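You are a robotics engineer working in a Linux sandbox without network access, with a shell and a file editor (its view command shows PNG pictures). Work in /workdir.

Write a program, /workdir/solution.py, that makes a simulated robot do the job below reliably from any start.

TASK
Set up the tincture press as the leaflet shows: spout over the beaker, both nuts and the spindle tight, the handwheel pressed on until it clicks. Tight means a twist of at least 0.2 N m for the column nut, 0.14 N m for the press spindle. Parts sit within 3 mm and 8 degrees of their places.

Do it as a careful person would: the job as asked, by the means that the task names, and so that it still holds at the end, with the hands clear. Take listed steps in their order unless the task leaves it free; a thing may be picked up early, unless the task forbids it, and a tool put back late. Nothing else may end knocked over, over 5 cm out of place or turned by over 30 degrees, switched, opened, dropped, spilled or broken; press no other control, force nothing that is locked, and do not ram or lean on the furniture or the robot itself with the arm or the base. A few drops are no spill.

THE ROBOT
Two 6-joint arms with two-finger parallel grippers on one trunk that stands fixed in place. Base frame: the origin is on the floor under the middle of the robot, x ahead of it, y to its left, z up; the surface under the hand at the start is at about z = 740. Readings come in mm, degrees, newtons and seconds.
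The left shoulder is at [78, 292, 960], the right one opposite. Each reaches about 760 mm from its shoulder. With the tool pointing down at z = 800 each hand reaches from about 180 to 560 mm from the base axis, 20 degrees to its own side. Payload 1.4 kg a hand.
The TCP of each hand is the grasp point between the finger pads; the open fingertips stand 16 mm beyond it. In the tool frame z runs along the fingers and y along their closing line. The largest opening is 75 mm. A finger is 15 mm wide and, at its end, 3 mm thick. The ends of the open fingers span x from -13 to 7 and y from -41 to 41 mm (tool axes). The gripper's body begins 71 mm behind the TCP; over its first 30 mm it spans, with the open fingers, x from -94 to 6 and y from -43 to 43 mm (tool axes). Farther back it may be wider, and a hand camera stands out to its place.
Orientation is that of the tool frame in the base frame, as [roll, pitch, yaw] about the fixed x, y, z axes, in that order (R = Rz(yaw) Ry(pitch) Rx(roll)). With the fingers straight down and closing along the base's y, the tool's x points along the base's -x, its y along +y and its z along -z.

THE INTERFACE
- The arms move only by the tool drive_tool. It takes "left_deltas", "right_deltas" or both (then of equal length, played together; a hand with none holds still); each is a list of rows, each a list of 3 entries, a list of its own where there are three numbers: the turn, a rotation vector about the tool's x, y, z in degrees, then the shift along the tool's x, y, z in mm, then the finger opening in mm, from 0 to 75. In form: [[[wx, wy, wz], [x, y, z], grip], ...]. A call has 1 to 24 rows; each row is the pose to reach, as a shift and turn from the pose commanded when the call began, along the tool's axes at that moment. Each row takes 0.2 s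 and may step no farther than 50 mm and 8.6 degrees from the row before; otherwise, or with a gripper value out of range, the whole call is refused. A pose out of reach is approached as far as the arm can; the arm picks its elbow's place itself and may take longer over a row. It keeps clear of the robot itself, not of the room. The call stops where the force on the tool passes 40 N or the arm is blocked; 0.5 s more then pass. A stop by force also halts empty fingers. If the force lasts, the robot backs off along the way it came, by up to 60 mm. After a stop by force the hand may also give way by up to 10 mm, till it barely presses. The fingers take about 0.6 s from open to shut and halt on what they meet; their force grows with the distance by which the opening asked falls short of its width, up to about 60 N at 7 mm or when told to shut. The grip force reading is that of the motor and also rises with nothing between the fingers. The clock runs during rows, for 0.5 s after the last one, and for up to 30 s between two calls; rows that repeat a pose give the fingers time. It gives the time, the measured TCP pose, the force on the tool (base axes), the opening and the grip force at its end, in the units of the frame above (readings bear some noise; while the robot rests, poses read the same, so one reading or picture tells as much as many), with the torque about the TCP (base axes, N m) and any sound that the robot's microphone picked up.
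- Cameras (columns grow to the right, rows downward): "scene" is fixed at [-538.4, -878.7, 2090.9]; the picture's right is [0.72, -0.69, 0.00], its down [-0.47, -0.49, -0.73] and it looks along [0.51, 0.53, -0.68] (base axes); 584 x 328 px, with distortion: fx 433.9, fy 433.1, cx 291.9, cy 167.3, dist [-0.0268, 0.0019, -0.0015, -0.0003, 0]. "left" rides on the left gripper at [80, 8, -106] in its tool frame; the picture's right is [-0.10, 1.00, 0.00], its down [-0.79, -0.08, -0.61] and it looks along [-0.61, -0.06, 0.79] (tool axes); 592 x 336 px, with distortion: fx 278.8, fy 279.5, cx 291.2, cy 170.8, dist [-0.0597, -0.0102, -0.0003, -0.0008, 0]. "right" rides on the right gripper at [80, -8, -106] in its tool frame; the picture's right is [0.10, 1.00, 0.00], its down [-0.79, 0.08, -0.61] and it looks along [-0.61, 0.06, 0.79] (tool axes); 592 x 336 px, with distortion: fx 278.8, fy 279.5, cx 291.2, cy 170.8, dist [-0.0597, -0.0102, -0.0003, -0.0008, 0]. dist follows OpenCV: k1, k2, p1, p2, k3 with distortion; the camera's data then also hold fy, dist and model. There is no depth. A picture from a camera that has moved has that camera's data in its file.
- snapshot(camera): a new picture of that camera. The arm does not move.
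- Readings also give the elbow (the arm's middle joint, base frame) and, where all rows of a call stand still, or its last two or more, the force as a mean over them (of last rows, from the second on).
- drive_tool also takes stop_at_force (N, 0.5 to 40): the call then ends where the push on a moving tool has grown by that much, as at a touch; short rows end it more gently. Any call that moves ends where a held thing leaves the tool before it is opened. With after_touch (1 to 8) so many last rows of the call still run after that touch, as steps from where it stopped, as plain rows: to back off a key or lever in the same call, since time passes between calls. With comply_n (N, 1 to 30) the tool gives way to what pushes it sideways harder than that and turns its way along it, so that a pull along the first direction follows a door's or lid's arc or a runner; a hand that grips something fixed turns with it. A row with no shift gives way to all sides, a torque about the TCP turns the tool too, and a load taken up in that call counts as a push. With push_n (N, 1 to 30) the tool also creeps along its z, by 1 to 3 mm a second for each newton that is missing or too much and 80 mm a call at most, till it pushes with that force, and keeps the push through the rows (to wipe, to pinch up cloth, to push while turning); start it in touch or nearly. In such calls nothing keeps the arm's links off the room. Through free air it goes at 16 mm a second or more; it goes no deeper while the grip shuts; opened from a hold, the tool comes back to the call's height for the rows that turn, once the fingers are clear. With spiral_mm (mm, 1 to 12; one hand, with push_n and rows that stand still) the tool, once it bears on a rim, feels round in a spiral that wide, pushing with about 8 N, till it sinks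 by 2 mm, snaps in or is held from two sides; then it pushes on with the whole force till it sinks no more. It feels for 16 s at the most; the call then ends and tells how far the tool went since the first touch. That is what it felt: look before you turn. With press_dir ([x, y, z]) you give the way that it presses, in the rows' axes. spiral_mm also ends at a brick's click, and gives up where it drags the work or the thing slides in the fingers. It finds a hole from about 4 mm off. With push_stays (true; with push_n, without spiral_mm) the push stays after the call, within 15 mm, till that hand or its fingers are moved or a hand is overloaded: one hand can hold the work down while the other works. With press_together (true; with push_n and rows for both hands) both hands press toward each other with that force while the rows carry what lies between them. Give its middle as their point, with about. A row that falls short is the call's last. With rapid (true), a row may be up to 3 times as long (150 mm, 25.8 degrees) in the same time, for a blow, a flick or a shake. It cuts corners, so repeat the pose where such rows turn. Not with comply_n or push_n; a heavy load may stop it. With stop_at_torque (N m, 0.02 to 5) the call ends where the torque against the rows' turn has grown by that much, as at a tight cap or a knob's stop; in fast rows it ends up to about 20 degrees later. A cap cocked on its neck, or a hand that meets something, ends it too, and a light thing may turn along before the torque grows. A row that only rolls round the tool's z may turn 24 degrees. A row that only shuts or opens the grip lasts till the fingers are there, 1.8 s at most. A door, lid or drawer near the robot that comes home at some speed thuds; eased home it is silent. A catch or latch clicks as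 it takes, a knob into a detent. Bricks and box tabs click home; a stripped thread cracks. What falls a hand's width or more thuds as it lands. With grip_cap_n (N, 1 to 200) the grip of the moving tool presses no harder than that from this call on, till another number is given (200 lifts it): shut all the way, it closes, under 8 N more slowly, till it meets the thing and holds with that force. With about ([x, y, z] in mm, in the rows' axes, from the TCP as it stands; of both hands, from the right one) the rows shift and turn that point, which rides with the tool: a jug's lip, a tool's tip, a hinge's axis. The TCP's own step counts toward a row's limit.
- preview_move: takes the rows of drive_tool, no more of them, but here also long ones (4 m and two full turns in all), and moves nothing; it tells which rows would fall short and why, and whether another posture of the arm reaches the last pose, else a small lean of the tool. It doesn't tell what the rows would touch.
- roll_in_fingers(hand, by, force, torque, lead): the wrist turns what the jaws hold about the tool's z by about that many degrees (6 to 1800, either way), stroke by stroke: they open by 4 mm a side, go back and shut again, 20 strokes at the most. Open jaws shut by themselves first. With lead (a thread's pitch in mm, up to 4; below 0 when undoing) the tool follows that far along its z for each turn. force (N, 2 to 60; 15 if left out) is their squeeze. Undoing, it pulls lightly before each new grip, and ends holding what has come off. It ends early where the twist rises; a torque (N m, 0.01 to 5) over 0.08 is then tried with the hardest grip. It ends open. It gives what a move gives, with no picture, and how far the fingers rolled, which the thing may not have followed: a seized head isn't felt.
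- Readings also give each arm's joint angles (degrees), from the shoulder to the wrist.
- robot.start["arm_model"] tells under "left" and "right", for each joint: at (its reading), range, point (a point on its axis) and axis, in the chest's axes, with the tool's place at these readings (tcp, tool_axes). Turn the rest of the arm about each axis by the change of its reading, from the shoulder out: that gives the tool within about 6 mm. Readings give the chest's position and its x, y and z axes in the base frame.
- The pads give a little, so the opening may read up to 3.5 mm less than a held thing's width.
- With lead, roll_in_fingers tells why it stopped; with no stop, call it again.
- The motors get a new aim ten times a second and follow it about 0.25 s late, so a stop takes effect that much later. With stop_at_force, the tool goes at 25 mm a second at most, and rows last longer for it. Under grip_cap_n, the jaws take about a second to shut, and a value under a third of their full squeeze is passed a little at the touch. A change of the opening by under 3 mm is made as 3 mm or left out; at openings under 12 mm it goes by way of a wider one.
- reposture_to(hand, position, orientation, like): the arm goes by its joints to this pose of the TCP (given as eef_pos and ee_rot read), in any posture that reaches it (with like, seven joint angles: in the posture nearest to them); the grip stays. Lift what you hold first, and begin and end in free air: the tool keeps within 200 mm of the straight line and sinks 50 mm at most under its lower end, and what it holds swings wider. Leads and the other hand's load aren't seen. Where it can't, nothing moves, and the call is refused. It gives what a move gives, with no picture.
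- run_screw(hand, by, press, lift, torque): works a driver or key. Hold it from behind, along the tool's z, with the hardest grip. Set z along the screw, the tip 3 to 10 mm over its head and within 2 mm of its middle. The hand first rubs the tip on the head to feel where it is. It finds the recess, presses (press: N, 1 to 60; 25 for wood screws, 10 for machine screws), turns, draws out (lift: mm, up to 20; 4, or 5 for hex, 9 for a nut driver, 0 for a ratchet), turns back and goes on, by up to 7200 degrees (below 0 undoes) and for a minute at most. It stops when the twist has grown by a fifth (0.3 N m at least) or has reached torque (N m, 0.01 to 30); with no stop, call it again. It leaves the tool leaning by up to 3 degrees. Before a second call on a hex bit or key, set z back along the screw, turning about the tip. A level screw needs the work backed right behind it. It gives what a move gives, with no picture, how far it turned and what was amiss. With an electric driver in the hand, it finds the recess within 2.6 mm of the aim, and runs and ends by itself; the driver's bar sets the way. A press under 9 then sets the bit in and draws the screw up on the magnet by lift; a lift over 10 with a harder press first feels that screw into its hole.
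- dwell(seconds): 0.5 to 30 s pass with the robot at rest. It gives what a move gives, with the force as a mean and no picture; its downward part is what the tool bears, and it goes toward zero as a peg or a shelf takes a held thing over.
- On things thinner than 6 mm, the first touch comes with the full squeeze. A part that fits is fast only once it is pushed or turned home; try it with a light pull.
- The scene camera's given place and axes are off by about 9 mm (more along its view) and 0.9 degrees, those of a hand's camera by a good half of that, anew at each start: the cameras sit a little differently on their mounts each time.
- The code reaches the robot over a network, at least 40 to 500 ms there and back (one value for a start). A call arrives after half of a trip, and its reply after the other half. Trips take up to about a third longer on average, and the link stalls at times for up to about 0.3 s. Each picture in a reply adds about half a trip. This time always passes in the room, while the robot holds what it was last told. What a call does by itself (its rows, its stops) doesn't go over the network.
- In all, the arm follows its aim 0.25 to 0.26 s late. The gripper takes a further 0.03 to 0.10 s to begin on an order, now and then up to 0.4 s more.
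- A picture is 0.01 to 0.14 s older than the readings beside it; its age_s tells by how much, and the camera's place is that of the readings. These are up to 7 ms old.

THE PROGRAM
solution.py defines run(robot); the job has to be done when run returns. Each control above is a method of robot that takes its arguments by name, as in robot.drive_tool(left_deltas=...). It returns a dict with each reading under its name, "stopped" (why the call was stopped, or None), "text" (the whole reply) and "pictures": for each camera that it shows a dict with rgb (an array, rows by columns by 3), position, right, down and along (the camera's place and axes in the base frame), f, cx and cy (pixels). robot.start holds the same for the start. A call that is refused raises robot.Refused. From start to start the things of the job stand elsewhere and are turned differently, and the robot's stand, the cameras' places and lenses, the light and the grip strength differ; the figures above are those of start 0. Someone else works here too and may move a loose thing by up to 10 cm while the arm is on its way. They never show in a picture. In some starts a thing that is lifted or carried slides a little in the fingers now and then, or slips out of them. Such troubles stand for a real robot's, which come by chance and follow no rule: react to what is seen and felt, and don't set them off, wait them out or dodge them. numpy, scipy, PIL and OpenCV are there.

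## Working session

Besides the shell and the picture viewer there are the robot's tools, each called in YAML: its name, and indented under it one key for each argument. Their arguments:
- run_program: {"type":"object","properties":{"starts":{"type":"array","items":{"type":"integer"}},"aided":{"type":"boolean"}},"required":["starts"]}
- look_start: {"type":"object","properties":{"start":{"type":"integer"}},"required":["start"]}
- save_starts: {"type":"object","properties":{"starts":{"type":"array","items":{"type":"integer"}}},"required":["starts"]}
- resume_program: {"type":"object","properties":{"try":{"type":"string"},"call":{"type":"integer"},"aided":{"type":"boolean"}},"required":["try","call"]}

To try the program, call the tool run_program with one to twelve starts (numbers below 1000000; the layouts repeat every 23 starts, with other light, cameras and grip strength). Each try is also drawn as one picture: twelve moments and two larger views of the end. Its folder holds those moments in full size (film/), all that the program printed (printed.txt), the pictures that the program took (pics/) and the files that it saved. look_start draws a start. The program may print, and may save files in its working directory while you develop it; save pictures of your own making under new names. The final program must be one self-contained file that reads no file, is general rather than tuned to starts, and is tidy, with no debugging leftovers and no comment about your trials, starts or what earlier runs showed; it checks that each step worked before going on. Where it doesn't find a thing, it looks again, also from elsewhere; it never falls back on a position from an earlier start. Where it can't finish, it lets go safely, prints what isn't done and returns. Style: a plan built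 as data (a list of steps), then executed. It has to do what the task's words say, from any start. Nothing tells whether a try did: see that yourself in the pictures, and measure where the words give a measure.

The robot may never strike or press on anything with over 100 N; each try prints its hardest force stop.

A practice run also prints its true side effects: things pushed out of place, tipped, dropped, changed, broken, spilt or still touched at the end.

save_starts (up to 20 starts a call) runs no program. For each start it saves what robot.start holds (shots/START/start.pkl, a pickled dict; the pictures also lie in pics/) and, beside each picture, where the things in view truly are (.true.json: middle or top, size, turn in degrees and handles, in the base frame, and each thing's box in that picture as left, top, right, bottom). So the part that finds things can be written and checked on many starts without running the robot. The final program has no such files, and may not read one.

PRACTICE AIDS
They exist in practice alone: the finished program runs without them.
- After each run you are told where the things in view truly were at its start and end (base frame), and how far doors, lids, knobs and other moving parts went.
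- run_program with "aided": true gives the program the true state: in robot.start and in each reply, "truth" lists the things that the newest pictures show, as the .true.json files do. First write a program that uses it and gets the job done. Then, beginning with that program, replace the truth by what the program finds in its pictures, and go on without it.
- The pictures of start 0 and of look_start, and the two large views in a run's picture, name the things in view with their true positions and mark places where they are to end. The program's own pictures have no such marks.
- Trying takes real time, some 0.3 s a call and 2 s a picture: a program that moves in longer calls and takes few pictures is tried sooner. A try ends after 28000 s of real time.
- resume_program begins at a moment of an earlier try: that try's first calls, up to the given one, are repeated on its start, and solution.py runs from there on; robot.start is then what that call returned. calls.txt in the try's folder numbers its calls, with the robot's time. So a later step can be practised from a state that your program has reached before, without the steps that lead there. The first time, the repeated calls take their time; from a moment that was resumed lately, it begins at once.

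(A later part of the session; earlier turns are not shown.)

```bash
cd /workdir && cat dev/mock.py dev/mk2.sh mk.sh dev/sv.py tmp/det.py dev/truth.py dev/lay.py dev/ld.py dev/nt.sh
```

```text
# kinematic stand-in for the robot: python dev/mock.py LAYOUT [scene-parity]; runs solution.py in tmp/mock/LAYOUT
import os;os.environ['OPENBLAS_NUM_THREADS']=os.environ['OMP_NUM_THREADS']='1'
import sys,pickle,time,types,numpy as np,cv2;cv2.setNumThreads(1);sys.path.insert(0,'/workdir/dev')
from truth import truth,KIND
L=int(sys.argv[1]);d=f'/workdir/tmp/mock/{L}';os.makedirs(d,exist_ok=True);os.chdir(d)
S=types.ModuleType('S');sys.modules['S']=S;exec(compile(open(os.environ.get('SOL','/workdir/solution.py')).read(),'solution.py','exec'),S.__dict__);globals().update({k:v for k,v in S.__dict__.items() if k[0]!='_' and k not in('KIND','d','S','L')})
NAME={v:k for k,v in KIND.items()};rng=np.random.default_rng(L)
HOME=dict(beaker=[(0,-45.5,20)],pan=[(0,22,62)],plate=[(0,22,65)],basket=[(0,22,65)],herb=[(0,22,75)],piston=[(0,22,123)],block=[(0,22,148)],bar=[(0,22,178.5)],nut=[(72,22,196.3),(-72,22,196.3)],spindle=[(0,22,170)],wheel=[(0,22,243)])
import warnings;warnings.simplefilter('ignore',UserWarning)
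ENTRY=dict(beaker=4,pan=6,plate=21,basket=12,herb=60,piston=12,block=5,bar=26.5,nut=8.7,spindle=30,wheel=12)
class Mock:
    class Refused(Exception):pass
    def __init__(s):
        s.start=pickle.load(open(f'/workdir/shots/{L}/start.pkl','rb'));s.t=0;s.n=0;s.pics=0;s.q={h:read_joints(s.start,h) for h in SIGN};s.cmd={h:forward(h,s.q[h]) for h in SIGN};s.op={h:75. for h in SIGN};s.held={h:None for h in SIGN};s.things=[];s.said=set();s.cpu=time.process_time();s.on={}
        s.mount={h:inverse(s.cmd[h])@picture_pose(s.start['pictures'][h]) for h in SIGN}
        if len(sys.argv)>2:s.start['pictures']['scene']['rgb']=np.array([int(sys.argv[2])])
        for k,x,y,yaw in truth(L):
            if k=='leaflet':continue
            T=on_table(x,y,yaw)
            if k=='pan':T=T@pose(p=[0,11.6,0])
            if k=='spindle':T=pose(rot_z(yaw)@rot_y(-83),[x,y,751])@pose(rot_z(180),[0,0,-42.5])
            s.things.append(Thing(k,T))
        s.base=[t for t in s.things if t.kind=='base'][0];s.start['truth']=s.truth()
    def truth(s):
        o=[]
        for t in s.things:
            T=t.pose;c=apply(T,np.array([0,-11.6,11.])) if t.kind=='pan' else t.middle;o.append(dict(name=NAME[t.kind],centre=c.round().tolist(),yaw=round(float(bearing(-T[:3,2]) if t.kind=='spindle' and tilt_of(T)>45 else yaw_of(T))),tilt=round(float(tilt_of(T)))))
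        return o
    def say(s,key,*a):
        if key not in s.said:s.said.add(key);print(f'  [{s.n} {getattr(getattr(S,"W",None),"tag","")}]',*key,*a)
    def reply(s,text=''):
        r=dict(stopped=None,text=text,time_s=s.t,truth=s.truth())
        for h in SIGN:T=forward(h,s.q[h]);r.update({h+'_eef_pos':T[:3,3].tolist(),h+'_ee_rot':Rotation.from_matrix(T[:3,:3]).as_euler('xyz',degrees=True).tolist(),h+'_opening':s.op[h],h+'_grasp_force':0,h+'_torque':[0,0,0],h+'_ft_force':[0,0,0]})
        return r
    def tick(s,dt):s.n+=1;c=time.process_time();s.t+=dt+c-s.cpu;s.cpu=c
    def snapshot(s,camera):
        s.tick(.4);s.pics+=1;p=dict(s.start['pictures'][camera])
        if camera!='scene':C=forward(camera,s.q[camera])@s.mount[camera];p.update(position=C[:3,3],right=C[:3,0],down=C[:3,1],along=C[:3,2])
        return dict(pictures={camera:p},text='',stopped=None,truth=s.truth())
    def reposture_to(s,hand,position,orientation,like=None):
        s.tick(1);s.go(hand,pose(Rotation.from_euler('xyz',orientation,degrees=True).as_matrix(),position),s.op[hand] if not s.held[hand] else 0);return s.reply()
    def home(s,t):
        p=apply(inverse(s.base.pose),t.position)
        return next((np.array(x) for x in HOME.get(t.kind,[]) if norm(p[:2]-x[:2])<5),None)
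    def go(s,h,T,grip):
        s.cmd[h]=T;q=solve(h,T)
        if slack(q)<-6.5:s.say(('beyond reach',h,s.n//5),q.round())
        s.q[h]=np.clip(q,LOW,HIGH)+SAG;H=forward(h,s.q[h]);text='';t=s.held[h][0] if s.held[h] else None
        if t is not None:
            _,local,width=s.held[h];N=H@local;x=s.home(t)
            if t is s.base:
                c=apply(inverse(local),np.array([0,0,5.]));a=apply(t.pose,c);b=apply(H,np.array([0,0,5.]));m=t.position;turn=wrap(bearing(b-m)-bearing(a-m))*.5;M=turned(t.pose,turn,m);t.local=shifted(M,(b-apply(M,c))*[1,1,0])
            elif t.kind in('nut','spindle') and x is not None and t.position[2]-TABLE-x[2]<(8.8 if t.kind=='nut' else 16) and (t in s.on or N[2,3]<t.position[2]):
                z=s.on.setdefault(t,8.7 if t.kind=='nut' else 15);a=wrap(yaw_of(N)-yaw_of(t.pose));z2=z+a/360*3;B=s.base.pose
                s.on[t]=max(z2,0);P=pose(rot_z(yaw_of(N)),apply(B,x+[0,0,s.on[t]]));s.q[h]=solve(h,P@pose(rot_z(3. if z2<0 else 0))@inverse(local));t.parent=s.base;t.local=inverse(B)@P
            else:
                floor=TABLE-apply(N,t.shape.skin)[:,2].min()
                if x is not None and t.position[2]>TABLE+10 and N[2,3]<TABLE+x[2]+ENTRY[t.kind]:
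                    floor=TABLE+x[2]-N[2,3];N=pose(rot_z(yaw_of(N)),apply(s.base.pose,x+[0,0,max(0,-floor)]));s.q[h]=solve(h,N@inverse(local));text='a click' if t.kind=='wheel' and floor>25 else ''
                elif floor>0:N=raised(N,floor);s.q[h]=solve(h,N@inverse(local))
                t.parent=None;t.local=N
            if grip>width+1:
                s.held[h]=None;x=s.home(t)
                if t is s.base or t in s.on:pass
                elif x is not None:t.local=pose(rot_z(yaw_of(inverse(s.base.pose)@t.pose)),x);t.parent=s.base
                else:
                    fall=apply(t.pose,t.shape.skin)[:,2].min()-TABLE
                    if fall>8:s.say(('DROPPED',t.kind,s.n),round(fall))
                    t.local=raised(t.pose,-fall) if t.kind=='spindle' else on_table(*t.position[:2],yaw_of(t.pose))
        if s.held[h] is None:
            if grip<s.op[h]-.5:
                ys=np.arange(-s.op[h]/2,s.op[h]/2,.25);pad=np.array([[[x,y,z] for y in ys] for x,z in((0,12),(0,4),(-8,4),(-3,-4),(5,8),(-8,12))])
                for t in sorted(s.things,key=lambda t:t.kind in('base','bar')):
                    hit=ys[(t.shape.distance(apply(inverse(t.pose)@H,pad.reshape(-1,3)))<.1).reshape(6,-1).any(0)]
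                    if len(hit) and hit[-1]-hit[0]>grip:
                        grip=hit[-1]-hit[0];s.held[h]=(t,shifted(inverse(H)@t.pose,[0,-(hit[0]+hit[-1])/2*(t.parent is None and t is not s.base),0]),grip);break
            s.op[h]=grip
        P,R=arm_balls(h,s.q[h],s.op[h]);o=[k for k in SIGN if k!=h][0];P2,R2=arm_balls(o,s.q[o],s.op[o]);a,b=R>5,R2>5;tag=getattr(getattr(S,"W",None),"tag","")
        gap=(norm(P[a][:,None]-P2[b])-R[a][:,None]-R2[b]).min()
        if gap<58:s.say(('arms near',tag),round(gap))
        gap=(PLATFORM.distance(P[6:])-R[6:]-np.where(R[6:]>34,16,0)).min()
        if gap<0:s.say(('platform',tag),round(gap))
        for t in s.things:
            if not(s.held[h] and t is s.held[h][0]) and (gap:=(t.shape.distance(apply(inverse(t.pose),P))-R).min())<-1.5 and t.kind!=tag:s.say(('touch',t.kind,tag),round(gap,1))
            if s.held[h] and t is not s.held[h][0] and t.parent is None and t is not s.base and t.shape.distance(apply(inverse(t.pose)@s.held[h][0].pose,s.held[h][0].shape.skin)).min()<0:s.say(('load hits',t.kind,tag))
        return text
    def drive_tool(s,left_deltas=None,right_deltas=None,**k):
        rows={h:r for h,r in(('left',left_deltas),('right',right_deltas)) if r};C={h:s.cmd[h] for h in rows};n=len(next(iter(rows.values())));assert 1<=n<=24;text=''
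        for i in range(n):
            for h,r in rows.items():
                T=C[h]@pose(rot(r[i][0]),r[i][1]);assert row_length(s.cmd[h],T,50,8.6)<=1 and 0<=r[i][2]<=75,'row too long';text+=s.go(h,T,r[i][2])
        s.tick(.2*n+.75);return s.reply(text)
M=Mock()
def match(self,view,thing,needed=.4,guesses=None):
    if len(view.outline(thing,self.things)[0])<14:return 0.
    c=min([t for t in M.things if t.kind==thing.kind],key=lambda t:norm(t.middle-thing.middle))
    if norm(c.middle-thing.middle)>(14 if thing.kind!='herb' else 25):return .1
    T=c.pose
    if thing.kind not in('base','bar','pan','rest'):z=thing.pose[:3,2];a=np.cross(z,T[:3,2]);T=pose(rot(np.degrees(a))@thing.pose[:3,:3],T[:3,3])
    elif thing.kind=='bar' and T[:3,0]@thing.pose[:3,0]<0:T=T@pose(rot_z(180))
    thing.local=T if thing.parent is None else inverse(thing.parent.pose)@T;self.reset(thing,np.full(6,.3));return .8
S.Belief.match=match;S.find_mount=lambda views,nominal:nominal;S.align=lambda *a:None
if hasattr(S,'keep'):S.keep=lambda *a:None
if hasattr(S,'find_parts'):S.MOCK=M;exec(open('/workdir/dev/mock_find.py').read())
S.run(M);print(f'L{L} t {M.t:.0f} calls {M.n} pics {M.pics} cpu {time.process_time():.0f} not home:',[t.kind for t in M.things if t.kind in HOME and (t.parent is None or M.on.get(t,0)>0)])
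# usage: mk2.sh "L parity" ... ; runs mocks two at a time
printf '%s\n' "$@" | xargs -P2 -I{} sh -c 'set -- {}; python dev/mock.py {} > tmp/m$1.txt 2>&1'
for a in "$@"; do set -- $a; cat tmp/m$1.txt | tail -${N:-12}; grep -h "FAIL\|SETB\|Error" tmp/mock/$1/notes.txt | cut -c1-150; done
cat src/[a-y]_*.py dev/exp.py $(for f in "$@"; do echo dev/$f.py; done) > solution.py; python -m py_compile solution.py
# stored surveys: survey(start) -> belief, arms, views (unaligned, mounts calibrated)
from off import *
import types,os
RUNS={0:'017',1:'012',2:'010',3:'010',5:'010',6:'017',7:'017',8:'017',11:'010',12:'014',13:'017',14:'017',15:'010',17:'011',18:'010',19:'010',20:'012',21:'014',23:'017'}
for d in sorted(glob.glob('/workdir/runs/0[2-9]*_start*')+glob.glob('/workdir/runs/01[89]_start*')):
    if len(glob.glob(d+'/pics/*.png'))>=11:RUNS.setdefault(int(d.split('start')[1]),d.split('/')[-1][:3])
def survey(s):
    fs=[f for f in sorted(glob.glob(f'/workdir/runs/{RUNS[s]}_start{s}/pics/*.png'),key=lambda f:int(f.split('/')[-1].split('_')[0])) if '000_' not in f]
    fs=[fs[i] for i in (0,1,2,3,4,5,8,9)] if RUNS[s]=='010' else fs[:8]
    B=Belief();st=pickle.load(open('/workdir/shots/0/start.pkl','rb'));arms=[Arm(types.SimpleNamespace(start=st),h,B) for h in SIGN];arms[0].other,arms[1].other=arms[::-1];V=[]
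    for a in arms:B.forget(a.stance)
    for i,f in enumerate(fs):
        p=load(f);a=arms[i%2];assert a.side in f;a.stance=Stance(a,solve(a.side,picture_pose(p)@inverse(a.nominal)),75.);B.reset(a.stance,PLAY);V.append(View(p,a.stance))
    for i,v in enumerate(V):v.cover_robot(V[i^1].stance)
    c=f'/workdir/tmp/mount{s}.pkl'
    if not os.path.exists(c):pickle.dump([find_mount([v for v in V if v.arm is a],a.nominal) for a in arms],open(c,'wb'))
    for a,m in zip(arms,pickle.load(open(c,'rb'))):a.mount.local=m
    for i,v in enumerate(V):v.cover_robot(V[i^1].stance)
    return B,arms,V
def aligned(s):
    B,arms,V=survey(s);c=f'/workdir/tmp/al{s}.pkl'
    for t in true_things(s):B.put(t,None,t.local,1*ON_TABLE)
    if not os.path.exists(c):
        src=open('/workdir/dev/exp.py').read();exec(src[src.index('def align'):src.index('def overlay')],globals());align(V,B.things)
        for a in arms:B.reset(a,.1*offset_prior(a.side))
        for rep in range(2):
            for t in sorted(B.things,key=lambda t:-t.shape.radius):t.support=max([B.match(v,t,.5) for v in V])
        pickle.dump(([(a.offset,a.mount.local) for a in arms],[v.stance.play for v in V],[t.local for t in B.things]),open(c,'wb'))
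    A,P,T=pickle.load(open(c,'rb'))
    for a,x in zip(arms,A):a.offset,a.mount.local=x
    for v,x in zip(V,P):v.stance.play=x
    for t,x in zip(B.things,T):t.local=x
    return B,arms,V
import sys;sys.path.insert(0,'dev')
from sv import *
cv2.setNumThreads(1)
for s in ([int(x) for x in sys.argv[2:]] or list(RUNS)[int(sys.argv[1])::2]):
    B,arms,V=survey(s);T=true_things(s);t0=time.process_time();out=[];E=[]
    for a in arms:a.table_tone=table_tone([v for v in V if v.arm is a])
    line_up(B,V,LANDMARKS,110);line_up(B,V,LANDMARKS+('nut',),35);t1=time.process_time()
    for k in [k for k in TONES for _ in range(1+(k=='nut'))]:
        t=Thing(k,pose());sc=pick_out(B,V,t)
        if not sc:out.append(f'NO {k}');continue
        u=min([u for u in T if u.kind==k],key=lambda u:norm(t.middle-u.middle));d=norm(t.middle-u.middle);c=2 if k=='spindle' else 0;dy=wrap(bearing(t.pose[:3,c])-bearing(u.pose[:3,c]),dict(bar=180,rest=90,base=360,pan=360,spindle=360).get(k,1));E.append(d)
        if d>20 or abs(dy)>8 or sc<.2 or t.support<.6:out.append(f'{k} d{d:.0f} y{dy:.0f} sc{sc:.2f} s{t.support:.2f}')
    print(s,f'{t1-t0:.0f}+{time.process_time()-t1:.0f}s med {np.median(E):.0f}','; '.join(out),flush=True)
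import json,glob,numpy as np
from PIL import Image
KIND={'press base':'base','small beaker':'beaker','drip pan':'pan','drain plate':'plate','press basket':'basket','herb bundle':'herb','press piston':'piston','pressure block':'block','crossbar':'bar','column nut':'nut','press spindle':'spindle','handwheel':'wheel','screw rest':'rest','leaflet':'leaflet'}
LEAF={0:(698,-18,-90),2:(791,173,-91),3:(794,-17,-88),5:(819,276,-88),8:(751,-132,-94),11:(772,-92,-96),13:(766,-229,-93),20:(793,128,-86)}
def truth(s):
    s%=23;T={}
    for c in ('scene','left','right'):
        for t in json.load(open(f'/workdir/shots/{s}/pics/000_{c}.true.json'))['things']:
            if t['name'] in KIND:T[(t['name'],tuple(t['centre']))]=(KIND[t['name']],t['centre'][0],t['centre'][1],t['yaw'])
    o=list(T.values())
    if s==19:o.append(('rest',588,-450,-90))
    if s in LEAF and not any(t[0]=='leaflet' for t in o):o.append(('leaflet',*LEAF[s]))
    return o
def load(f):
    d=json.load(open(f[:-4]+'.json'));d['rgb']=np.array(Image.open(f).convert('RGB'));return d
from off import *
COL=dict(base=(60,60,140),beaker=(200,200,120),pan=(150,150,150),plate=(220,220,220),basket=(100,100,100),herb=(40,140,60),piston=(230,230,255),block=(40,80,180),bar=(180,180,180),nut=(0,200,255),spindle=(255,160,160),wheel=(255,100,0),rest=(0,0,255))
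K=.21
def px(p):return np.c_[(820-p[...,1])*K,(860-p[...,0])*K].astype(np.int32)
def draw(T,title,extra=(),s=None):
    im=np.full((int(860*K),int(1700*K),3),30,np.uint8)
    for h in SIGN:
        c=tuple(px(shoulder(h)[None])[0].tolist());cv2.circle(im,c,3,(255,255,255),-1);cv2.circle(im,c,int(480*K),(70,70,70),1)
    for t in T:
        cv2.fillConvexPoly(im,cv2.convexHull(px(apply(t.pose,t.shape.skin))),COL[t.kind])
        if t.kind=='base':
            for c in COLUMNS+(BEAKER_RING,):cv2.circle(im,tuple(px(apply(t.pose,np.r_[c,0])[None])[0].tolist()),2,(255,255,255) if c in COLUMNS else (0,200,255),-1)
    for P in extra:cv2.polylines(im,[cv2.convexHull(px(apply(P,SHAPES['base'].skin)))],True,(0,255,0))
    if s is not None:
        for k,x,y,yaw in truth(s):
            if k=='leaflet':cv2.polylines(im,[px(apply(on_table(x,y,yaw),np.array([[-200,0,0],[200,0,0.]])))],False,(255,255,255))
    cv2.putText(im,title,(3,14),0,.45,(0,255,255),1);im[-1]=im[:,-1]=120;return im[...,::-1]
if __name__=='__main__':tile([draw(true_things(s),str(s),s=s) for s in range(23)],4)
from off import *
def picfile(run,n):
    snaps=[int(l.split()[0]) for l in open(f'/workdir/runs/{run}/calls.txt') if 'snapshot' in l]
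    pics=sorted([f for f in glob.glob(f'/workdir/runs/{run}/pics/*.png') if 'scene' not in f and not f.split('/')[-1].startswith('000')],key=lambda f:int(f.split('/')[-1].split('_')[0]))
    return pics[snaps.index(n)-len(snaps)]
def state(run,n):
    d=pickle.load(open(f'/workdir/runs/{run}/s{n:03d}.pkl','rb'));arms={}
    for h in SIGN:
        a=Arm.__new__(Arm);a.side=h;a.offset,m,a.nominal,j,play,op,a.aim,a.grip,a.droop,held=d['arms'][h];a.mount=Mount(m);a.stance=Stance(a,j,op,play);arms[h]=a
    things=[Thing(k,l) for k,l,o,_ in d['things']];K={None:None,**{('t',i):t for i,t in enumerate(things)}}
    for h,a in arms.items():K['a',h]=a;K['s',h]=a.stance;K['m',h]=a.mount;a.held=K[d['arms'][h][-1]];a.other=arms['left' if h=='right' else 'right']
    for t,x in zip(things,d['things']):t.parent=K[x[2]]
    B=Belief();B.things+=things;B.keys=[K[k] for k in d['keys']];B.P=d['P'];V=[]
    for i,(h,_,_) in enumerate(d['cams']):
        v=View(load(picfile(run,n-len(d["cams"])+1+i)),arms[h].stance);v.cover_robot(arms[h].other.stance);V.append(v)
    B.truth=d['truth'];B.arms=arms;B.get=lambda k,i=0:[t for t in things if t.kind==k][i]
    return B,V
# usage: nt.sh run-prefix starts... ; compact notes
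p=$1; shift
for s in "$@"; do echo "== $s"; grep -v '^offsets\|^see #\|^  File\|^    \S\|^     *[~^]\|^Traceback' runs/${p}_start$s/notes.txt | sed 's/np.float64//g;s/  */ /g;s/\[ /[/g' | cut -c1-${C:-170}; done
```

```bash
cd /workdir && cat dev/off.py; export OPENBLAS_NUM_THREADS=1; cd dev && python lay.py; ls ../tmp/*.png
```

```text
import sys,glob,pickle,time;sys.path.insert(0,'/workdir/dev')
for f in sorted(glob.glob('/workdir/src/[a-y]_*.py')): exec(compile(open(f).read(),f,'exec'))
from truth import truth,load
from PIL import Image
import vis0
np.set_printoptions(precision=2,suppress=True,linewidth=220)
def true_things(s):
    o=[]
    for k,x,y,yaw in truth(s):
        if k=='leaflet':continue
        T=on_table(x,y,yaw)
        if k=='pan':T=T@pose(p=[0,11.6,0])
        if k=='spindle':T=pose(rot_z(yaw)@rot_y(-83),[x,y,751])@pose(rot_z(180),[0,0,-42.5])
        o.append(Thing(k,T))
    return o
def overlay(v,things,S=2,others=None,gam=.7,cov=False):
    im=cv2.resize((255*(v.rgb/255.)**gam).astype(np.uint8),None,fx=S,fy=S,interpolation=cv2.INTER_CUBIC)
    if cov:
        for c in cv2.findContours(v.covered,cv2.RETR_LIST,cv2.CHAIN_APPROX_SIMPLE)[0]:cv2.polylines(im,[c*S],True,(255,255,0))
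    for t in things:
        P,D,w=v.outline(t,things if others is None else others)
        if not len(P):continue
        T=t.pose;uv,n,m=v.linearise(inverse(v.camera()),apply(T,P),D@T[:3,:3].T);d,c=v.find_edges(uv,n,w,2)
        for p,ok in zip(uv,(c>.2)&(np.abs(d)<1.2)):cv2.circle(im,tuple(((p+.5)*S-.5).round().astype(int).tolist()),1,(0,255,0) if ok else (255,0,0),-1)
    return im[::-1,::-1]
def tile(ims,cols,out='tmp/a.png'):
    ims=list(ims)+[0*ims[0]]*(-len(ims)%cols);Image.fromarray(np.vstack([np.hstack(ims[i:i+cols]) for i in range(0,len(ims),cols)])).save(out)
../tmp/a.png
../tmp/b.pngTraceback (most recent call last):
  File "/workdir/dev/lay.py", line 18, in <module>
    if __name__=='__main__':tile([draw(true_things(s),str(s),s=s) for s in range(23)],4)
                            ~~~~^^^^^^^^^^^^^^^^^^^^^^^^^^^^^^^^^^^^^^^^^^^^^^^^^^^^^^^^
  File "/workdir/dev/off.py", line 27, in tile
    ims=list(ims)+[0*ims[0]]*(-len(ims)%cols);Image.fromarray(np.vstack([np.hstack(ims[i:i+cols]) for i in range(0,len(ims),cols)])).save(out)
                                              ~~~~~~~~~~~~~~~~~~~~~~~~~~~~~~~~~~~~~~~~~~~~~~~~~~~~~~~~~~~~~~~~~~~~~~~~~~~~~~~~~~~~~~~~~~~^^^^^
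    fp = builtins.open(filename, "w+b")
FileNotFoundError: [Errno 2] No such file or directory: 'tmp/a.png'
```

View /workdir/start0/pics/000_scene.png

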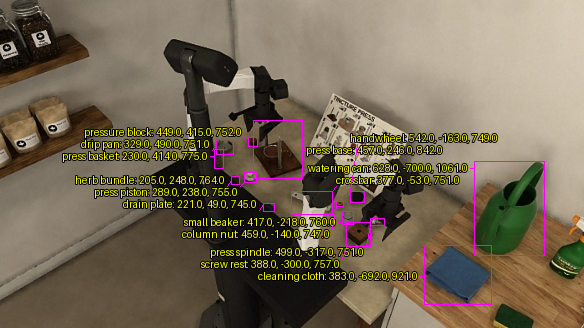

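```bash
cd /workdir && export OPENBLAS_NUM_THREADS=1; python dev/lay.py
```

```text
(no output)
```

View /workdir/tmp/a.png

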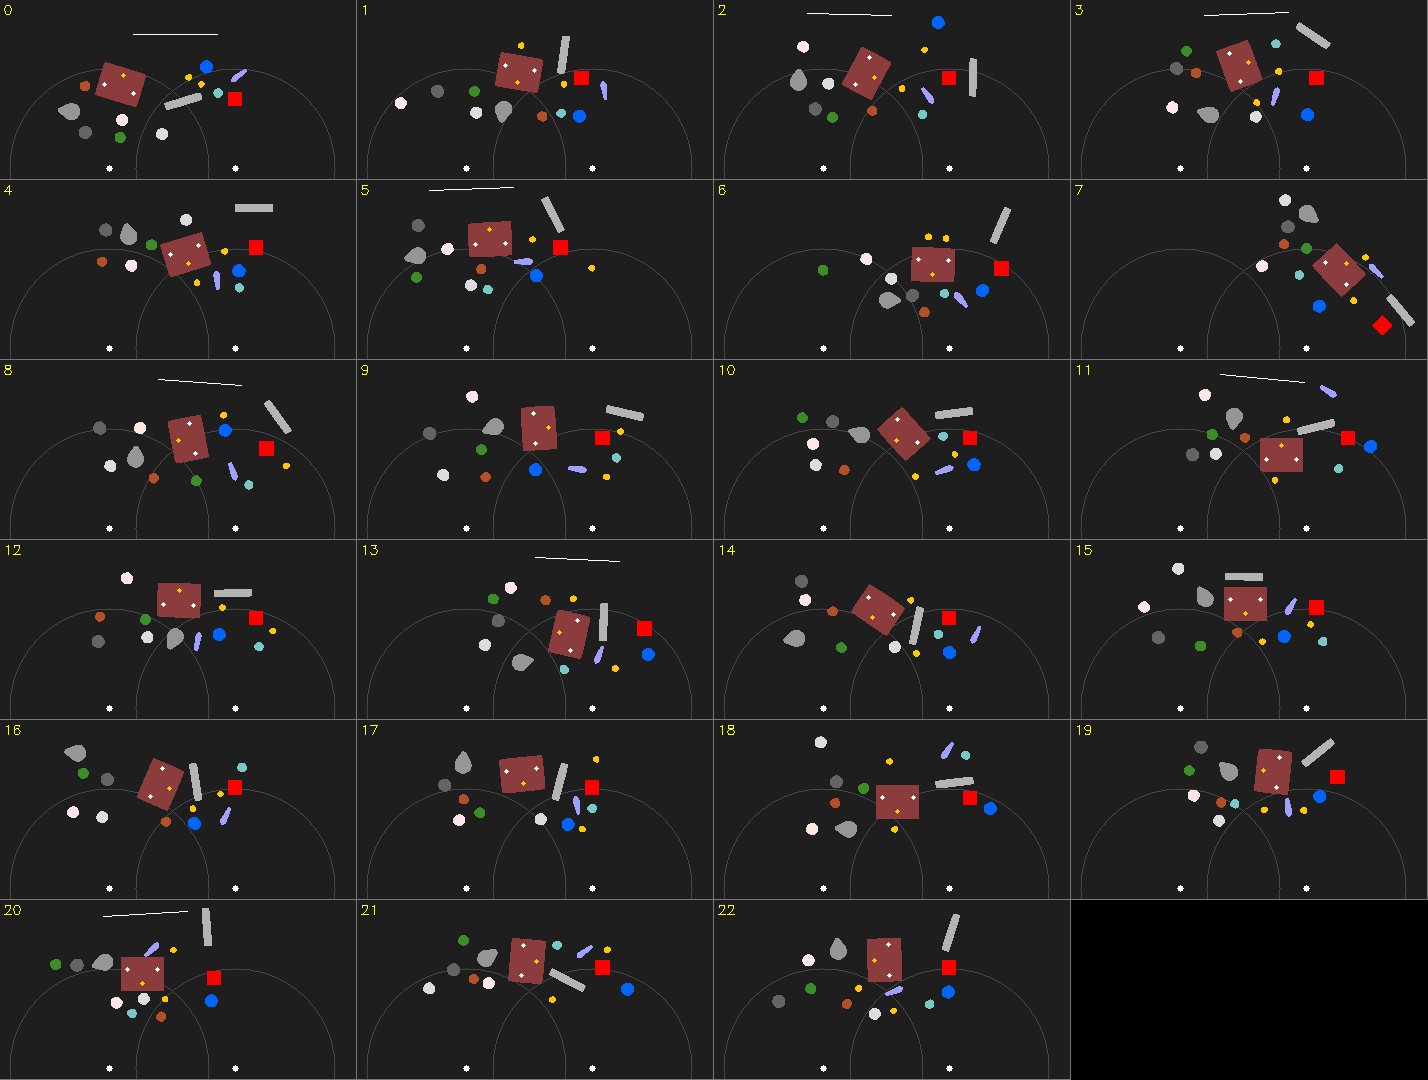

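```bash
cd /workdir && cat dev/x6.py; ls runs | tr '\n' ' '; grep -c stroke runs/017*/notes.txt; C=150 sh dev/nt.sh 017 7 | sed -n '1,200p' | awk '/stroke/{n++; if(n%4>1 && !/stroke [01] /) next} {print}' | tail -105
```

```text
def prev(arm,Q,grip):
    back=inverse(forward(arm.side,arm.aim));rows=[]
    for q in Q:
        D=back@forward(arm.side,q);rows.append([rotvec(D[:3,:3]).tolist(),D[:3,3].tolist(),grip])
    return arm.robot.r.preview_move(**{arm.side+'_deltas':rows})
@guard
def run(robot):
    W.r=r=Spy(robot);W.w=w=Worker(r);L,R=w.arms;rng=np.random.default_rng();out=[]
    for a in w.arms:
        p=a.pose[:3,3];p[2]=max(p[2],995);a.regain(solve(a.side,hand_pose(p,0,8 if p[2]<1010 else 15)))
    def go(a,q):a.run(a.pace(np.array([a.aim,q]))+[q])
    home=solve('right',hand_pose([300,-380,1030],0,10));go(R,home)
    for T,op in ((hand_pose([430,150,1040],-20,30),30),(hand_pose([400,50,1040],-90,30),30),(hand_pose([480,200,1040],20,50),75)):
        L.run(L.pace(np.array([L.aim,solve('left',T)]))+[solve('left',T)]*3,op)
        n=0
        while n<25:
            q=solve('right',hand_pose([rng.uniform(150,520),rng.uniform(-50,300),rng.uniform(850,1100)],rng.uniform(-20,120),rng.uniform(-10,70)))
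            if slack(q)<5:continue
            a,ra=arm_balls('left',L.joints,op);Q=np.linspace(home,q,49)[1:];b,rb=arm_balls('right',Q,75);g=(norm(b[:,:,None]-a)-ra-rb[:,None]).min((1,2))
            if g.min()>0:continue
            k=np.argmax(g<-5) if g.min()<-5 else 47;j=max(np.argmax(g<130),1);Q=np.linspace(Q[j-1],Q[k],24);grip=rng.choice([0,75.])
            rep=prev(R,Q,float(grip));out.append(dict(kind='arm',left=L.joints,op=op,Q=Q,grip=grip,text=rep['text'],rep={k:v for k,v in rep.items() if k not in('pictures','truth','text')}));n+=1
    go(L,solve('left',hand_pose([300,450,1040],20,10)));n=0
    while n<40:
        q=solve('right',hand_pose([rng.uniform(100,300),rng.uniform(-600,100),rng.uniform(745,900)],rng.uniform(-90,120),rng.uniform(-20,60)))
        q0=solve('right',shifted(forward('right',q),[120,0,0]))
        if slack(q)<3 or slack(q0)<3:continue
        Q=np.linspace(q0,q,24);b,rb=arm_balls('right',Q,75);g=Room.gaps(b[:,6:],rb[6:],PLATFORM,pose())
        if g.min()>5 or g[0]<30:continue
        rep=prev(R,Q,75.);out.append(dict(kind='body',Q=Q,grip=75,text=rep['text']));n+=1
    pickle.dump(out,open('log.pkl','wb'))
003_start1 004_start1 005_start11 006_start1 007_start1 008_start1 009_start1 009_start2 010_start0 010_start11 010_start13 010_start15 010_start18 010_start19 010_start2 010_start20 010_start3 010_start5 010_start7 010_start8 011_start17 011_start6 012_start1 012_start14 012_start20 012_start6 013_start1 013_start13 013_start21 013_start7 014_start0 014_start12 014_start13 014_start21 014_start6 014_start7 015_start3 016_start0 016_start13 016_start14 016_start21 016_start23 016_start29 016_start36 016_start6 016_start7 016_start8 017_start0 017_start13 017_start14 017_start23 017_start6 017_start7 017_start8 runs/017_start0/notes.txt:76
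runs/017_start13/notes.txt:24
runs/017_start14/notes.txt:0
runs/017_start23/notes.txt:68
runs/017_start6/notes.txt:0
runs/017_start7/notes.txt:18
runs/017_start8/notes.txt:0
== 7
mode 1 {'OPENBLAS_NUM_THREADS': '1', 'OMP_NUM_THREADS': '1'}
 in hand [1.1 -0.3 35. ] open 39.1 (65.0, 124.0, 1) s0.44
 cost 0.3
 # 27 hover rel [-0.1 -3.2 24.3] [-0.9 0.3] s0.37 (69.0, 77.0, 12) pitch 15 reach 448
 # 29 settle 0.2 err 0.9 rel [0.6 -1.9 9.2] [-0.6 -0.1] s0.36 (53.0, 77.0, 12)
 # 31 touch rel [1. -0.7 2.5] [0.8 -0.7] s0.66 (46.0, 77.0, 13) lag [-0.1 1.6 -0.3 0.9 -0. 0. ]
 # 33 press rel [1.2 -0.1 0.5] [1.2 -1.3] s0.50 (43.0, 76.0, 11) lag [-0.1 1.2 0.8 0.6 0.4 -0.1]
 # 37 placed rel [-0.2 1.2 0.8] [3.9 0.1] s0.56 (43.0, 76.0, 9)
FAILED beaker badly placed 69.3
 in hand [1.2 -0.1 18. ] open 29.7 (47.0, 39.0, 2) s0.73
 cost 0.3
 # 54 hover rel [2.3 1.4 42.2] [0.1 -1. ] s0.67 (231.0, -137.0, 1) pitch 19 reach 383
 # 57 settle 0.3 err 2.2 rel [0.7 -2.1 27.7] [-0.1 0. ] s0.74 (216.0, -137.0, 0)
 # 60 settle 0.3 err 1.1 rel [0.8 -0.6 28.7] [0.5 -0.1] s0.70 (217.0, -136.0, 1)
 # 63 touch rel [0.4 -0.4 27.5] [0.3 -0.1] s0.79 (216.0, -136.0, 1) lag [-0.1 2.2 -0.2 0. -0.1 0. ]
 # 66 press rel [0.3 -0.5 27.4] [0.6 0.2] s0.71 (216.0, -136.0, 1) lag [0. 1.8 1.1 -0.1 0.2 -0. ]
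 # 72 settle 0.7 err 0.4 rel [0.1 0.2 27.9] [0.3 0.2] s0.76 (216.0, -136.0, 0)
 # 75 touch rel [0. 0.2 27.5] [0.5 0.3] s0.76 (216.0, -136.0, 0) lag [-0. 2.2 -0.1 0. -0.1 0.1]
 # 78 press rel [1. 0.8 16.8] [-0.1 0.1] s0.71 (205.0, -137.0, 0) lag [-0. 0.7 0.6 0.7 -0. -0.1]
 # 81 down rel [0.2 0.2 1. ] [0.1 -0.1] s0.71 (189.0, -137.0, 0)
 # 86 placed rel [0.5 -0.7 1.3] [-1.5 0.1] s0.75 (189.0, -137.0, 0)
DONE bar 158.7
 in hand [-7.7 0.4 21.6] open 26.2 (51.0, -107.0, 1) s0.87
 sweep -15.0 30.0
 # 104 hover rel [-0.3 6.5 22.8] [-1. 0.3] s0.73 (228.0, 72.0, 1) pitch 14 reach 352
 # 107 settle 0.3 err 1.6 rel [0.6 1.4 11.6] [-1. 0.7] s0.75 (217.0, 74.0, 0)
 # 110 settle 0.2 err 1.6 rel [1.6 -0.4 14. ] [-1.2 0.4] s0.79 (219.0, 74.0, 1)
 # 113 settle 0.2 err 0.8 rel [0.2 0.6 12.5] [-0.8 0.3] s0.66 (218.0, 74.0, 1)
 # 116 touch rel [0.6 -0.8 5.5] [-0.2 0.7] s0.61 (210.0, 73.0, 0) lag [-0.1 1.4 0. 0.3 -0.1 -0.3]
 # 119 press rel [0.1 -0.6 5.2] [-0.5 1.3] s0.62 (210.0, 73.0, 0) lag [-0.2 1. 0.6 0.6 -1.9 -0.4]
 # 122 first rel [0.8 0.1 5.6] [-0.2 1.8] s0.70 (210.0, 29.0, 0)
 # 124 pull rose 0.5 rel [0.7 0.3 6.2] [-0.4 2.6] s0.70 (210.0, 29.0, 0)
 regrip pitch 30 217.5 352.5
 #132 stroke 0 total 45 lag 0.8 Tz 0.07 [-0.4 1.7 -0.2 -0.5 -1.9 1.1] zh 4.5 rel [-0.1 -1.1 7.1] [-1.3 0.8] s0.66 (210.0, 29.0, 0)
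 #138 stroke 1 total 180 lag 0.5 Tz 0.11 [0.3 1.7 -0.5 2.4 0.1 0.8] zh 4.1 rel [-0.3 -0.4 7. ] [-0.9 -0.4] s0.60 (210.0, -107.0, 0)
 #150 stroke 3 total 450 lag 0.6 Tz 0.1 [0.4 1.2 -1. 2.3 1.2 1.3] zh 4.5 rel [-0.2 -0.4 6.4] [-0.5 -0.9] s0.63 (209.0, -9.0, 0)
 #156 stroke 4 total 585 lag 1.1 Tz 0.1 [0.4 1.4 -0.9 2.1 1.7 1.6] zh 5.4 rel [-0. -0.2 5.3] [0.5 -1.1] s0.69 (208.0, -143.0, 0)
 #174 stroke 7 total 990 lag 0.4 Tz 0.08 [0.4 0.9 -0.4 1.5 1.4 0.9] zh 2.5 rel [-0.1 -0.7 4. ] [-0.5 -0.5] s0.67 (207.0, 175.0, 0)
 #180 stroke 8 total 1125 lag 0.6 Tz 0.12 [0.3 0.9 -0.4 1.4 1.3 1.1] zh 2.8 rel [-0. -1. 3.5] [-1.6 0.2] s0.83 (207.0, 39.0, 0)
 #197 stroke 11 total 1530 lag 0.4 Tz 0.08 [0.3 1.1 -0.2 1.3 0.9 0.8] zh 4.1 rel [-0.3 -0.8 2.2] [-0.1 1.5] s0.75 (205.0, -4.0, 0)
 #203 stroke 12 total 1665 lag 0.7 Tz 0.11 [0.3 1. -0.3 1.3 1.3 1.2] zh 1.9 rel [0.1 -0.9 1.5] [-1.1 0. ] s0.82 (205.0, -141.0, 0)
 #220 stroke 15 total 2070 lag 0.5 Tz 0.08 [0.4 1. -0.7 1.7 1.5 1.1] zh -1.7 rel [0. -0.8 0.1] [-0.5 0.3] s0.75 (203.0, 176.0, 0)
 #226 stroke 16 total 2205 lag 1.2 Tz 0.23 [0.4 1.4 -1.1 2.3 1.3 1.9] zh -1.1 rel [-0.1 -0.8 -0.3] [-1.4 0.4] s0.83 (203.0, 66.0, 0)
 # 229 drive_tool stopped in row 22 (right hand): the held thing left the tool; the commanded pose is now the measured one
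FAILED nut stopped in row 22 (right hand): the held thing left the tool; the commanded pose is now the measured one 572.5
 in hand [63.1 1.9 21.6] open 25.1 (49.0, -108.0, 84) s0.42
 sweep 232.5 345.0
 # 245 hover rel [-3.2 2.9 39.1] [0.8 2.4] s0.74 (252.0, -152.0, 4) pitch 78 reach 378
 # 248 settle 0.7 err 5.2 rel [-1.3 -5.2 37.7] [-1.7 0.1] s0.60 (246.0, -151.0, 2)
 # 251 settle 0.6 err 2.2 rel [-0.3 -2.4 36.4] [-1.6 -0.3] s0.63 (244.0, -150.0, 2)
 # 254 settle 0.4 err 0.7 rel [0.3 0.6 33.3] [-0.6 -0.1] s0.57 (243.0, -150.0, 2)
 # 257 touch rel [1.4 -2.8 34.7] [-1. -0.9] s0.66 (242.0, -150.0, 2) lag [0.1 1.7 0.3 0.8 0.7 -0. ]
 # 260 press rel [1.7 -0.5 33.8] [-1.3 -0.3] s0.67 (242.0, -149.0, 2) lag [0.1 1.5 1.3 3.2 2.8 0.1]
 # 263 down rel [4.4 0.3 34.1] [-3.7 -0.3] s0.55 (242.0, -148.0, 6)
 # 266 first rel [18.5 -5.8 31.7] [8.2 -4.2] s0.60 (239.0, 98.0, 7)
 # 268 pull rose 12.1 rel [16.3 -10. 44.7] [8.5 -7. ] s0.60 (251.0, 98.0, 7)
NOT ENGAGED
 # 272 again rel [-3.3 -1.2 19.3] [2.6 0.7] s0.62 (226.0, 97.0, 0)
 regrip pitch 40 217.5 352.5
 #280 stroke 0 total 112 lag 0.6 Tz 0.03 [0.4 1.9 -0.2 5.6 -1.3 1.3] zh 26.1 rel [0.1 0. 31.7] [-0. -0.] s0.29 (226.0, 100.0, 0)
FAILED spindle open 7.6 690.7
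```

```bash
cd /workdir && C=130 sh dev/nt.sh 017 0 | awk '/stroke/{n++; if(n%6>0 && !/stroke [01] /) next} {print}' | tail -92 | grep -v "settle\|hover" | cut -c1-130; grep -n "drag\|tow" dev/x*.py | cut -c1-220
```

```text
 # 59 touch rel [0.5 -0.3 25.1] [-0.2 -0.1] s0.84 (214.0, -107.0, 0) lag [-0.2 1.9 -0.4 0.2 0. -0. ]
 # 62 press rel [1.2 -1. 16.3] [-0.3 -0. ] s0.85 (205.0, -107.0, 0) lag [-0.1 0.9 -0. 0.6 -0.3 -0.1]
 # 65 down rel [0.6 -0.5 0.4] [0.5 -0.1] s0.85 (189.0, -107.0, 1)
 # 70 placed rel [1.6 -0.9 0.5] [-0.4 0. ] s0.69 (189.0, -107.0, 0)
DONE bar 97.3
 in hand [8.6 0.1 16.5] open 26.4 (44.0, -107.0, 1) s0.73
 sweep 120.0 255.0
 # 96 touch rel [0.5 -0.1 8. ] [-0.3 0.2] s0.68 (210.0, -33.0, 0) lag [-0. 2.1 -0.2 0.1 0.1 0.1]
 # 99 press rel [0.7 -0.2 7.9] [-0.3 -0.1] s0.67 (210.0, -33.0, 0) lag [0. 1.4 1. 1.5 -1.7 0.5]
 # 102 first rel [-2.6 0.1 7.2] [-0.7 -1. ] s0.83 (210.0, -171.0, 0)
 # 104 pull rose 0.1 rel [-2.8 0.1 7.4] [-0.7 -0.8] s0.79 (210.0, -171.0, 0)
 regrip pitch 20 172.5 307.5
 #112 stroke 0 total 135 lag 0.1 Tz 0.06 [-0.4 1.9 -0.4 0.6 2.5 -1.3] zh 5.3 rel [0.3 -0.3 7.1] [0.4 -0. ] s0.89 (210.0, -165.0, 0
 #118 stroke 1 total 270 lag 0.3 Tz 0.09 [-0.2 1.8 -0.7 0.9 0.7 -1.1] zh 3.5 rel [0.1 -0.1 6.6] [1.2 0.4] s0.90 (210.0, 59.0, 0)
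 #142 stroke 5 total 810 lag 0.5 Tz 0.09 [-0. 1.3 -1.1 1. -0. -1.2] zh 3.2 rel [-0.2 -0.2 4.5] [0.4 1.1] s0.87 (208.0, -114.0, 0)
 #174 stroke 11 total 1620 lag 0.1 Tz 0.06 [-0.1 1. -0. -0. 0.4 -0.8] zh 3.3 rel [0. -0.1 1.8] [0.2 0.4] s0.83 (205.0, 157.0, 0)
 #206 stroke 17 total 2430 lag 0.5 Tz 0.18 [-0. 1.2 -0.5 0.4 0.6 -1.2] zh -0.6 rel [0.3 0.1 0.1] [0.4 -0.2] s0.90 (203.0, -40.0, 0
 # 230 wind 0.3 turned [-0.1 0.1 -0.2] Tz -0.23 [-0.09, -0.08, 0.2]
 # 231 wind 0.3 turned [0. 0. -0.1] Tz -0.28 [-0.12, -0.14, 0.19]
 # 233 wind 0.45 turned [-0. 0.1 -0.5] Tz -0.38 [-0.23, -0.03, 0.29]
 # 234 wind 0.45 turned [0. 0. -0.4] Tz -0.35 [-0.23, -0.06, 0.29]
DONE nut 518.6
 in hand [6.1 0.1 17.8] open 26.7 (47.0, 166.0, 1) s0.87
 sweep 52.5 187.5
 # 261 touch rel [1.1 -0.6 8.8] [0.1 0. ] s0.94 (212.0, -100.0, 2) lag [-0.2 2.2 -0.3 0.2 0.1 -0.1]
 # 264 press rel [1.8 -1.2 8.5] [0.3 -0. ] s0.91 (212.0, -100.0, 2) lag [-0.1 1.8 0.8 1.4 -1.2 0.1]
 # 267 first rel [-1.3 0.6 6.9] [0.2 -0.3] s0.89 (210.0, 112.0, 0)
 # 269 pull rose 0.6 rel [-2.1 0. 7.4] [0.2 -0.3] s0.92 (210.0, 112.0, 0)
 regrip pitch 30 217.5 352.5
 #277 stroke 0 total 135 lag -0.0 Tz 0.08 [-0.2 2.2 -0.7 0.7 1.5 -1. ] zh 6.3 rel [0.5 1.2 7.2] [0.8 0.1] s0.89 (210.0, 112.0, 0)
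 #283 stroke 1 total 270 lag 0.8 Tz 0.06 [-0.3 1.8 -0.3 1.5 0.2 -1.2] zh 4.5 rel [-0.1 0.9 6.5] [0.5 1.2] s0.95 (210.0, -23.0, 0)
 #319 stroke 7 total 1080 lag 0.6 Tz 0.1 [-0.2 1.4 -1.2 1.6 -0.9 -1. ] zh 1.7 rel [-0. 0.9 3.8] [0.8 0.6] s0.92 (207.0, -110.0, 0)
 #355 stroke 13 total 1890 lag 0.4 Tz 0.08 [-0.3 1. -0.7 1.2 -0.7 -0.9] zh -1.5 rel [0.1 0.7 1.1] [0.2 0.2] s0.91 (204.0, 173.0, 0
 #391 stroke 19 total 2700 lag 0.6 Tz 0.11 [-0.2 1.3 -0.5 1. -1.2 -1. ] zh -0.9 rel [-0.1 0.6 -0.3] [0.6 0.4] s0.87 (203.0, 155.0,
 # 406 wind 0.3 turned [-0.1 0. -0.3] Tz -0.15 [-0.02, -0.06, 0.12]
 # 407 wind 0.3 turned [0.1 0. -0.1] Tz -0.29 [-0.05, 0.01, 0.11]
 # 409 wind 0.45 turned [0. 0.1 -0.7] Tz -0.29 [-0.06, -0.07, 0.15]
 # 410 wind 0.45 turned [0.1 0.2 -0.4] Tz -0.43 [-0.03, -0.15, 0.22]
 # 412 wind 0.6 turned [0.1 0.3 -0.6] Tz -0.84 [-0.03, -0.23, 0.27]
 # 413 wind 0.6 turned [0.1 0.3 -0.6] Tz -0.48 [-0.13, -0.28, 0.25]
 # 415 wind 0.8 turned [0.1 0.4 -1.2] Tz -0.81 [-0.14, -0.37, 0.24]
 # 416 wind 0.8 turned [0.2 0.4 -1. ] Tz -0.63 [-0.08, -0.38, 0.35]
 # 418 wind 1.1 turned [0.4 0.8 -2.3] Tz -0.79 [-0.2, -0.42, 0.29]
 # 419 wind 1.1 turned [0.4 0.8 -2.5] Tz -0.34 [-0.18, -0.47, 0.34]
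DONE nut 988.0
 in hand [60.9 0.2 21.6] open 24.8 (57.0, -171.0, 83) s0.78
 sweep -60.0 22.5
 # 466 touch rel [0. -0.5 21.5] [0.4 0.4] s0.69 (232.0, -65.0, 3) lag [0.1 1.2 0.2 -0.2 0. 0.1]
 # 469 press rel [0.3 -1. 14.9] [-0.1 1.4] s0.62 (226.0, -66.0, 0) lag [-0.4 1.1 0.8 4. -0.1 0.3]
 # 472 down rel [0.8 -1.5 15.1] [-0.9 1.3] s0.67 (226.0, -65.0, 0)
 # 475 first rel [-1.4 -1.3 14.1] [0.8 2.6] s0.63 (224.0, -147.0, 0)
 # 477 pull rose 0.0 rel [-2.6 0.9 14.4] [1.9 4.3] s0.69 (224.0, -148.0, 0)
 regrip pitch 90 -75.0 37.5
 #485 stroke 0 total 82 lag 1.3 Tz 0.08 [0.4 3.4 -0.3 4.2 0.2 1.8] zh 19.3 rel [1.4 -0.2 15.1] [-0.1 -0.1] s0.52 (224.0, -146.0, 0
 #491 stroke 1 total 195 lag -0.0 Tz 0.08 [0.1 3.1 -0.8 3.4 -0.1 0.4] zh 12.8 rel [1.2 -0.4 14. ] [-0.1 -1. ] s0.62 (223.0, 104.0,
 #502 stroke 3 total 420 lag -0.2 Tz 0.07 [0.1 2. -0.7 1.4 0.2 0.6] zh 16.6 rel [1. -0.6 10.9] [-0.3 -0.7] s0.62 (220.0, -109.0, 0
 #538 stroke 9 total 1095 lag -0.7 Tz 0.04 [0.1 0.9 0.5 0.1 -0.4 -0.1] zh -2.4 rel [0.8 0.5 1.1] [1. -1.1] s0.45 (211.0, -41.0, 0)
 #574 stroke 15 total 1770 lag 0.7 Tz 0.19 [1.1 1.6 -0.6 0.6 2. -0.8] zh -6.8 rel [0.9 0.1 -3.1] [0. -0.3] s0.53 (206.0, -62.0, 0)
 #610 stroke 21 total 2445 lag 0.9 Tz 0.31 [1.1 2. -1.4 1.6 2.2 -0.5] zh -7.1 rel [-0. -0.6 -4.9] [-0.9 0.7] s0.64 (206.0, -65.0, 
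 #646 stroke 27 total 3120 lag 1.2 Tz 0.12 [1.2 2.5 -2.4 2.3 2.6 -0.4] zh -6.4 rel [-0.5 -1. -4.4] [-1.4 1.3] s0.67 (206.0, -65.0,
 # 674 wind 0.25 turned [-0.1 0. -0.3] Tz -0.57 [0.08, -0.14, 0.0]
 # 675 wind 0.25 turned [-0. -0. -0.1] Tz 0.4 [0.14, -0.08, -0.01]
 # 677 wind 0.4 turned [0. 0. 0.] Tz -0.09 [0.1, -0.15, -0.07]
 # 678 wind 0.4 turned [-0. -0. -0.] Tz -0.69 [0.12, -0.08, -0.03]
DONE spindle 1622.1
 in hand [10.6 1.3 18.3] open 56.4 (42.0, -32.0, 1) s0.68
 cost 0.1
 # 703 touch rel [0.9 1.5 6.1] [1. 0.7] s0.71 (255.0, 6.0, 1) lag [-0. 1.3 0.1 0.1 -0.2 0.1]
 # 706 press rel [0.2 2.5 -0.7] [1. 0.3] s0.66 (249.0, 7.0, 1) lag [0.1 0. 0.8 3.2 -0.4 0.2]
 # 709 press 7 rel [0.4 2.8 -3. ] [1.2 0.4] s0.66 (246.0, 7.0, 1) [-0.3, -0.9, 3.2]
 # 712 press 11 rel [0.7 2.6 -3.3] [1.2 0.1] s0.64 (246.0, 7.0, 2) [0.7, -0.7, 8.6]
 # 715 press 15 rel [0.8 2.8 -3.8] [1.3 0.4] s0.69 (246.0, 7.0, 2) [2.9, 0.1, 13.7]
 # 716 drive_tool heard: snap
 # 718 press 20 rel [1.2 3.2 -4.6] [1.5 0.7] s0.67 (245.0, 7.0, 1) [1.8, -1.1, 15.4]
 # 719 drive_tool stops so far: 1 | stopped in row 12 (left hand): the arm was blocked; the commanded pose is now the measured one
FAILED wheel stopped in row 12 (left hand): the arm was blocked; the commanded pose is now the measured one 1684.1
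 # 720 drive_tool stops so far: 1
 recover no free path
<run_path>.Setback: stopped in row 12 (left hand): the arm was blocked; the commanded pose is now the measured one
```

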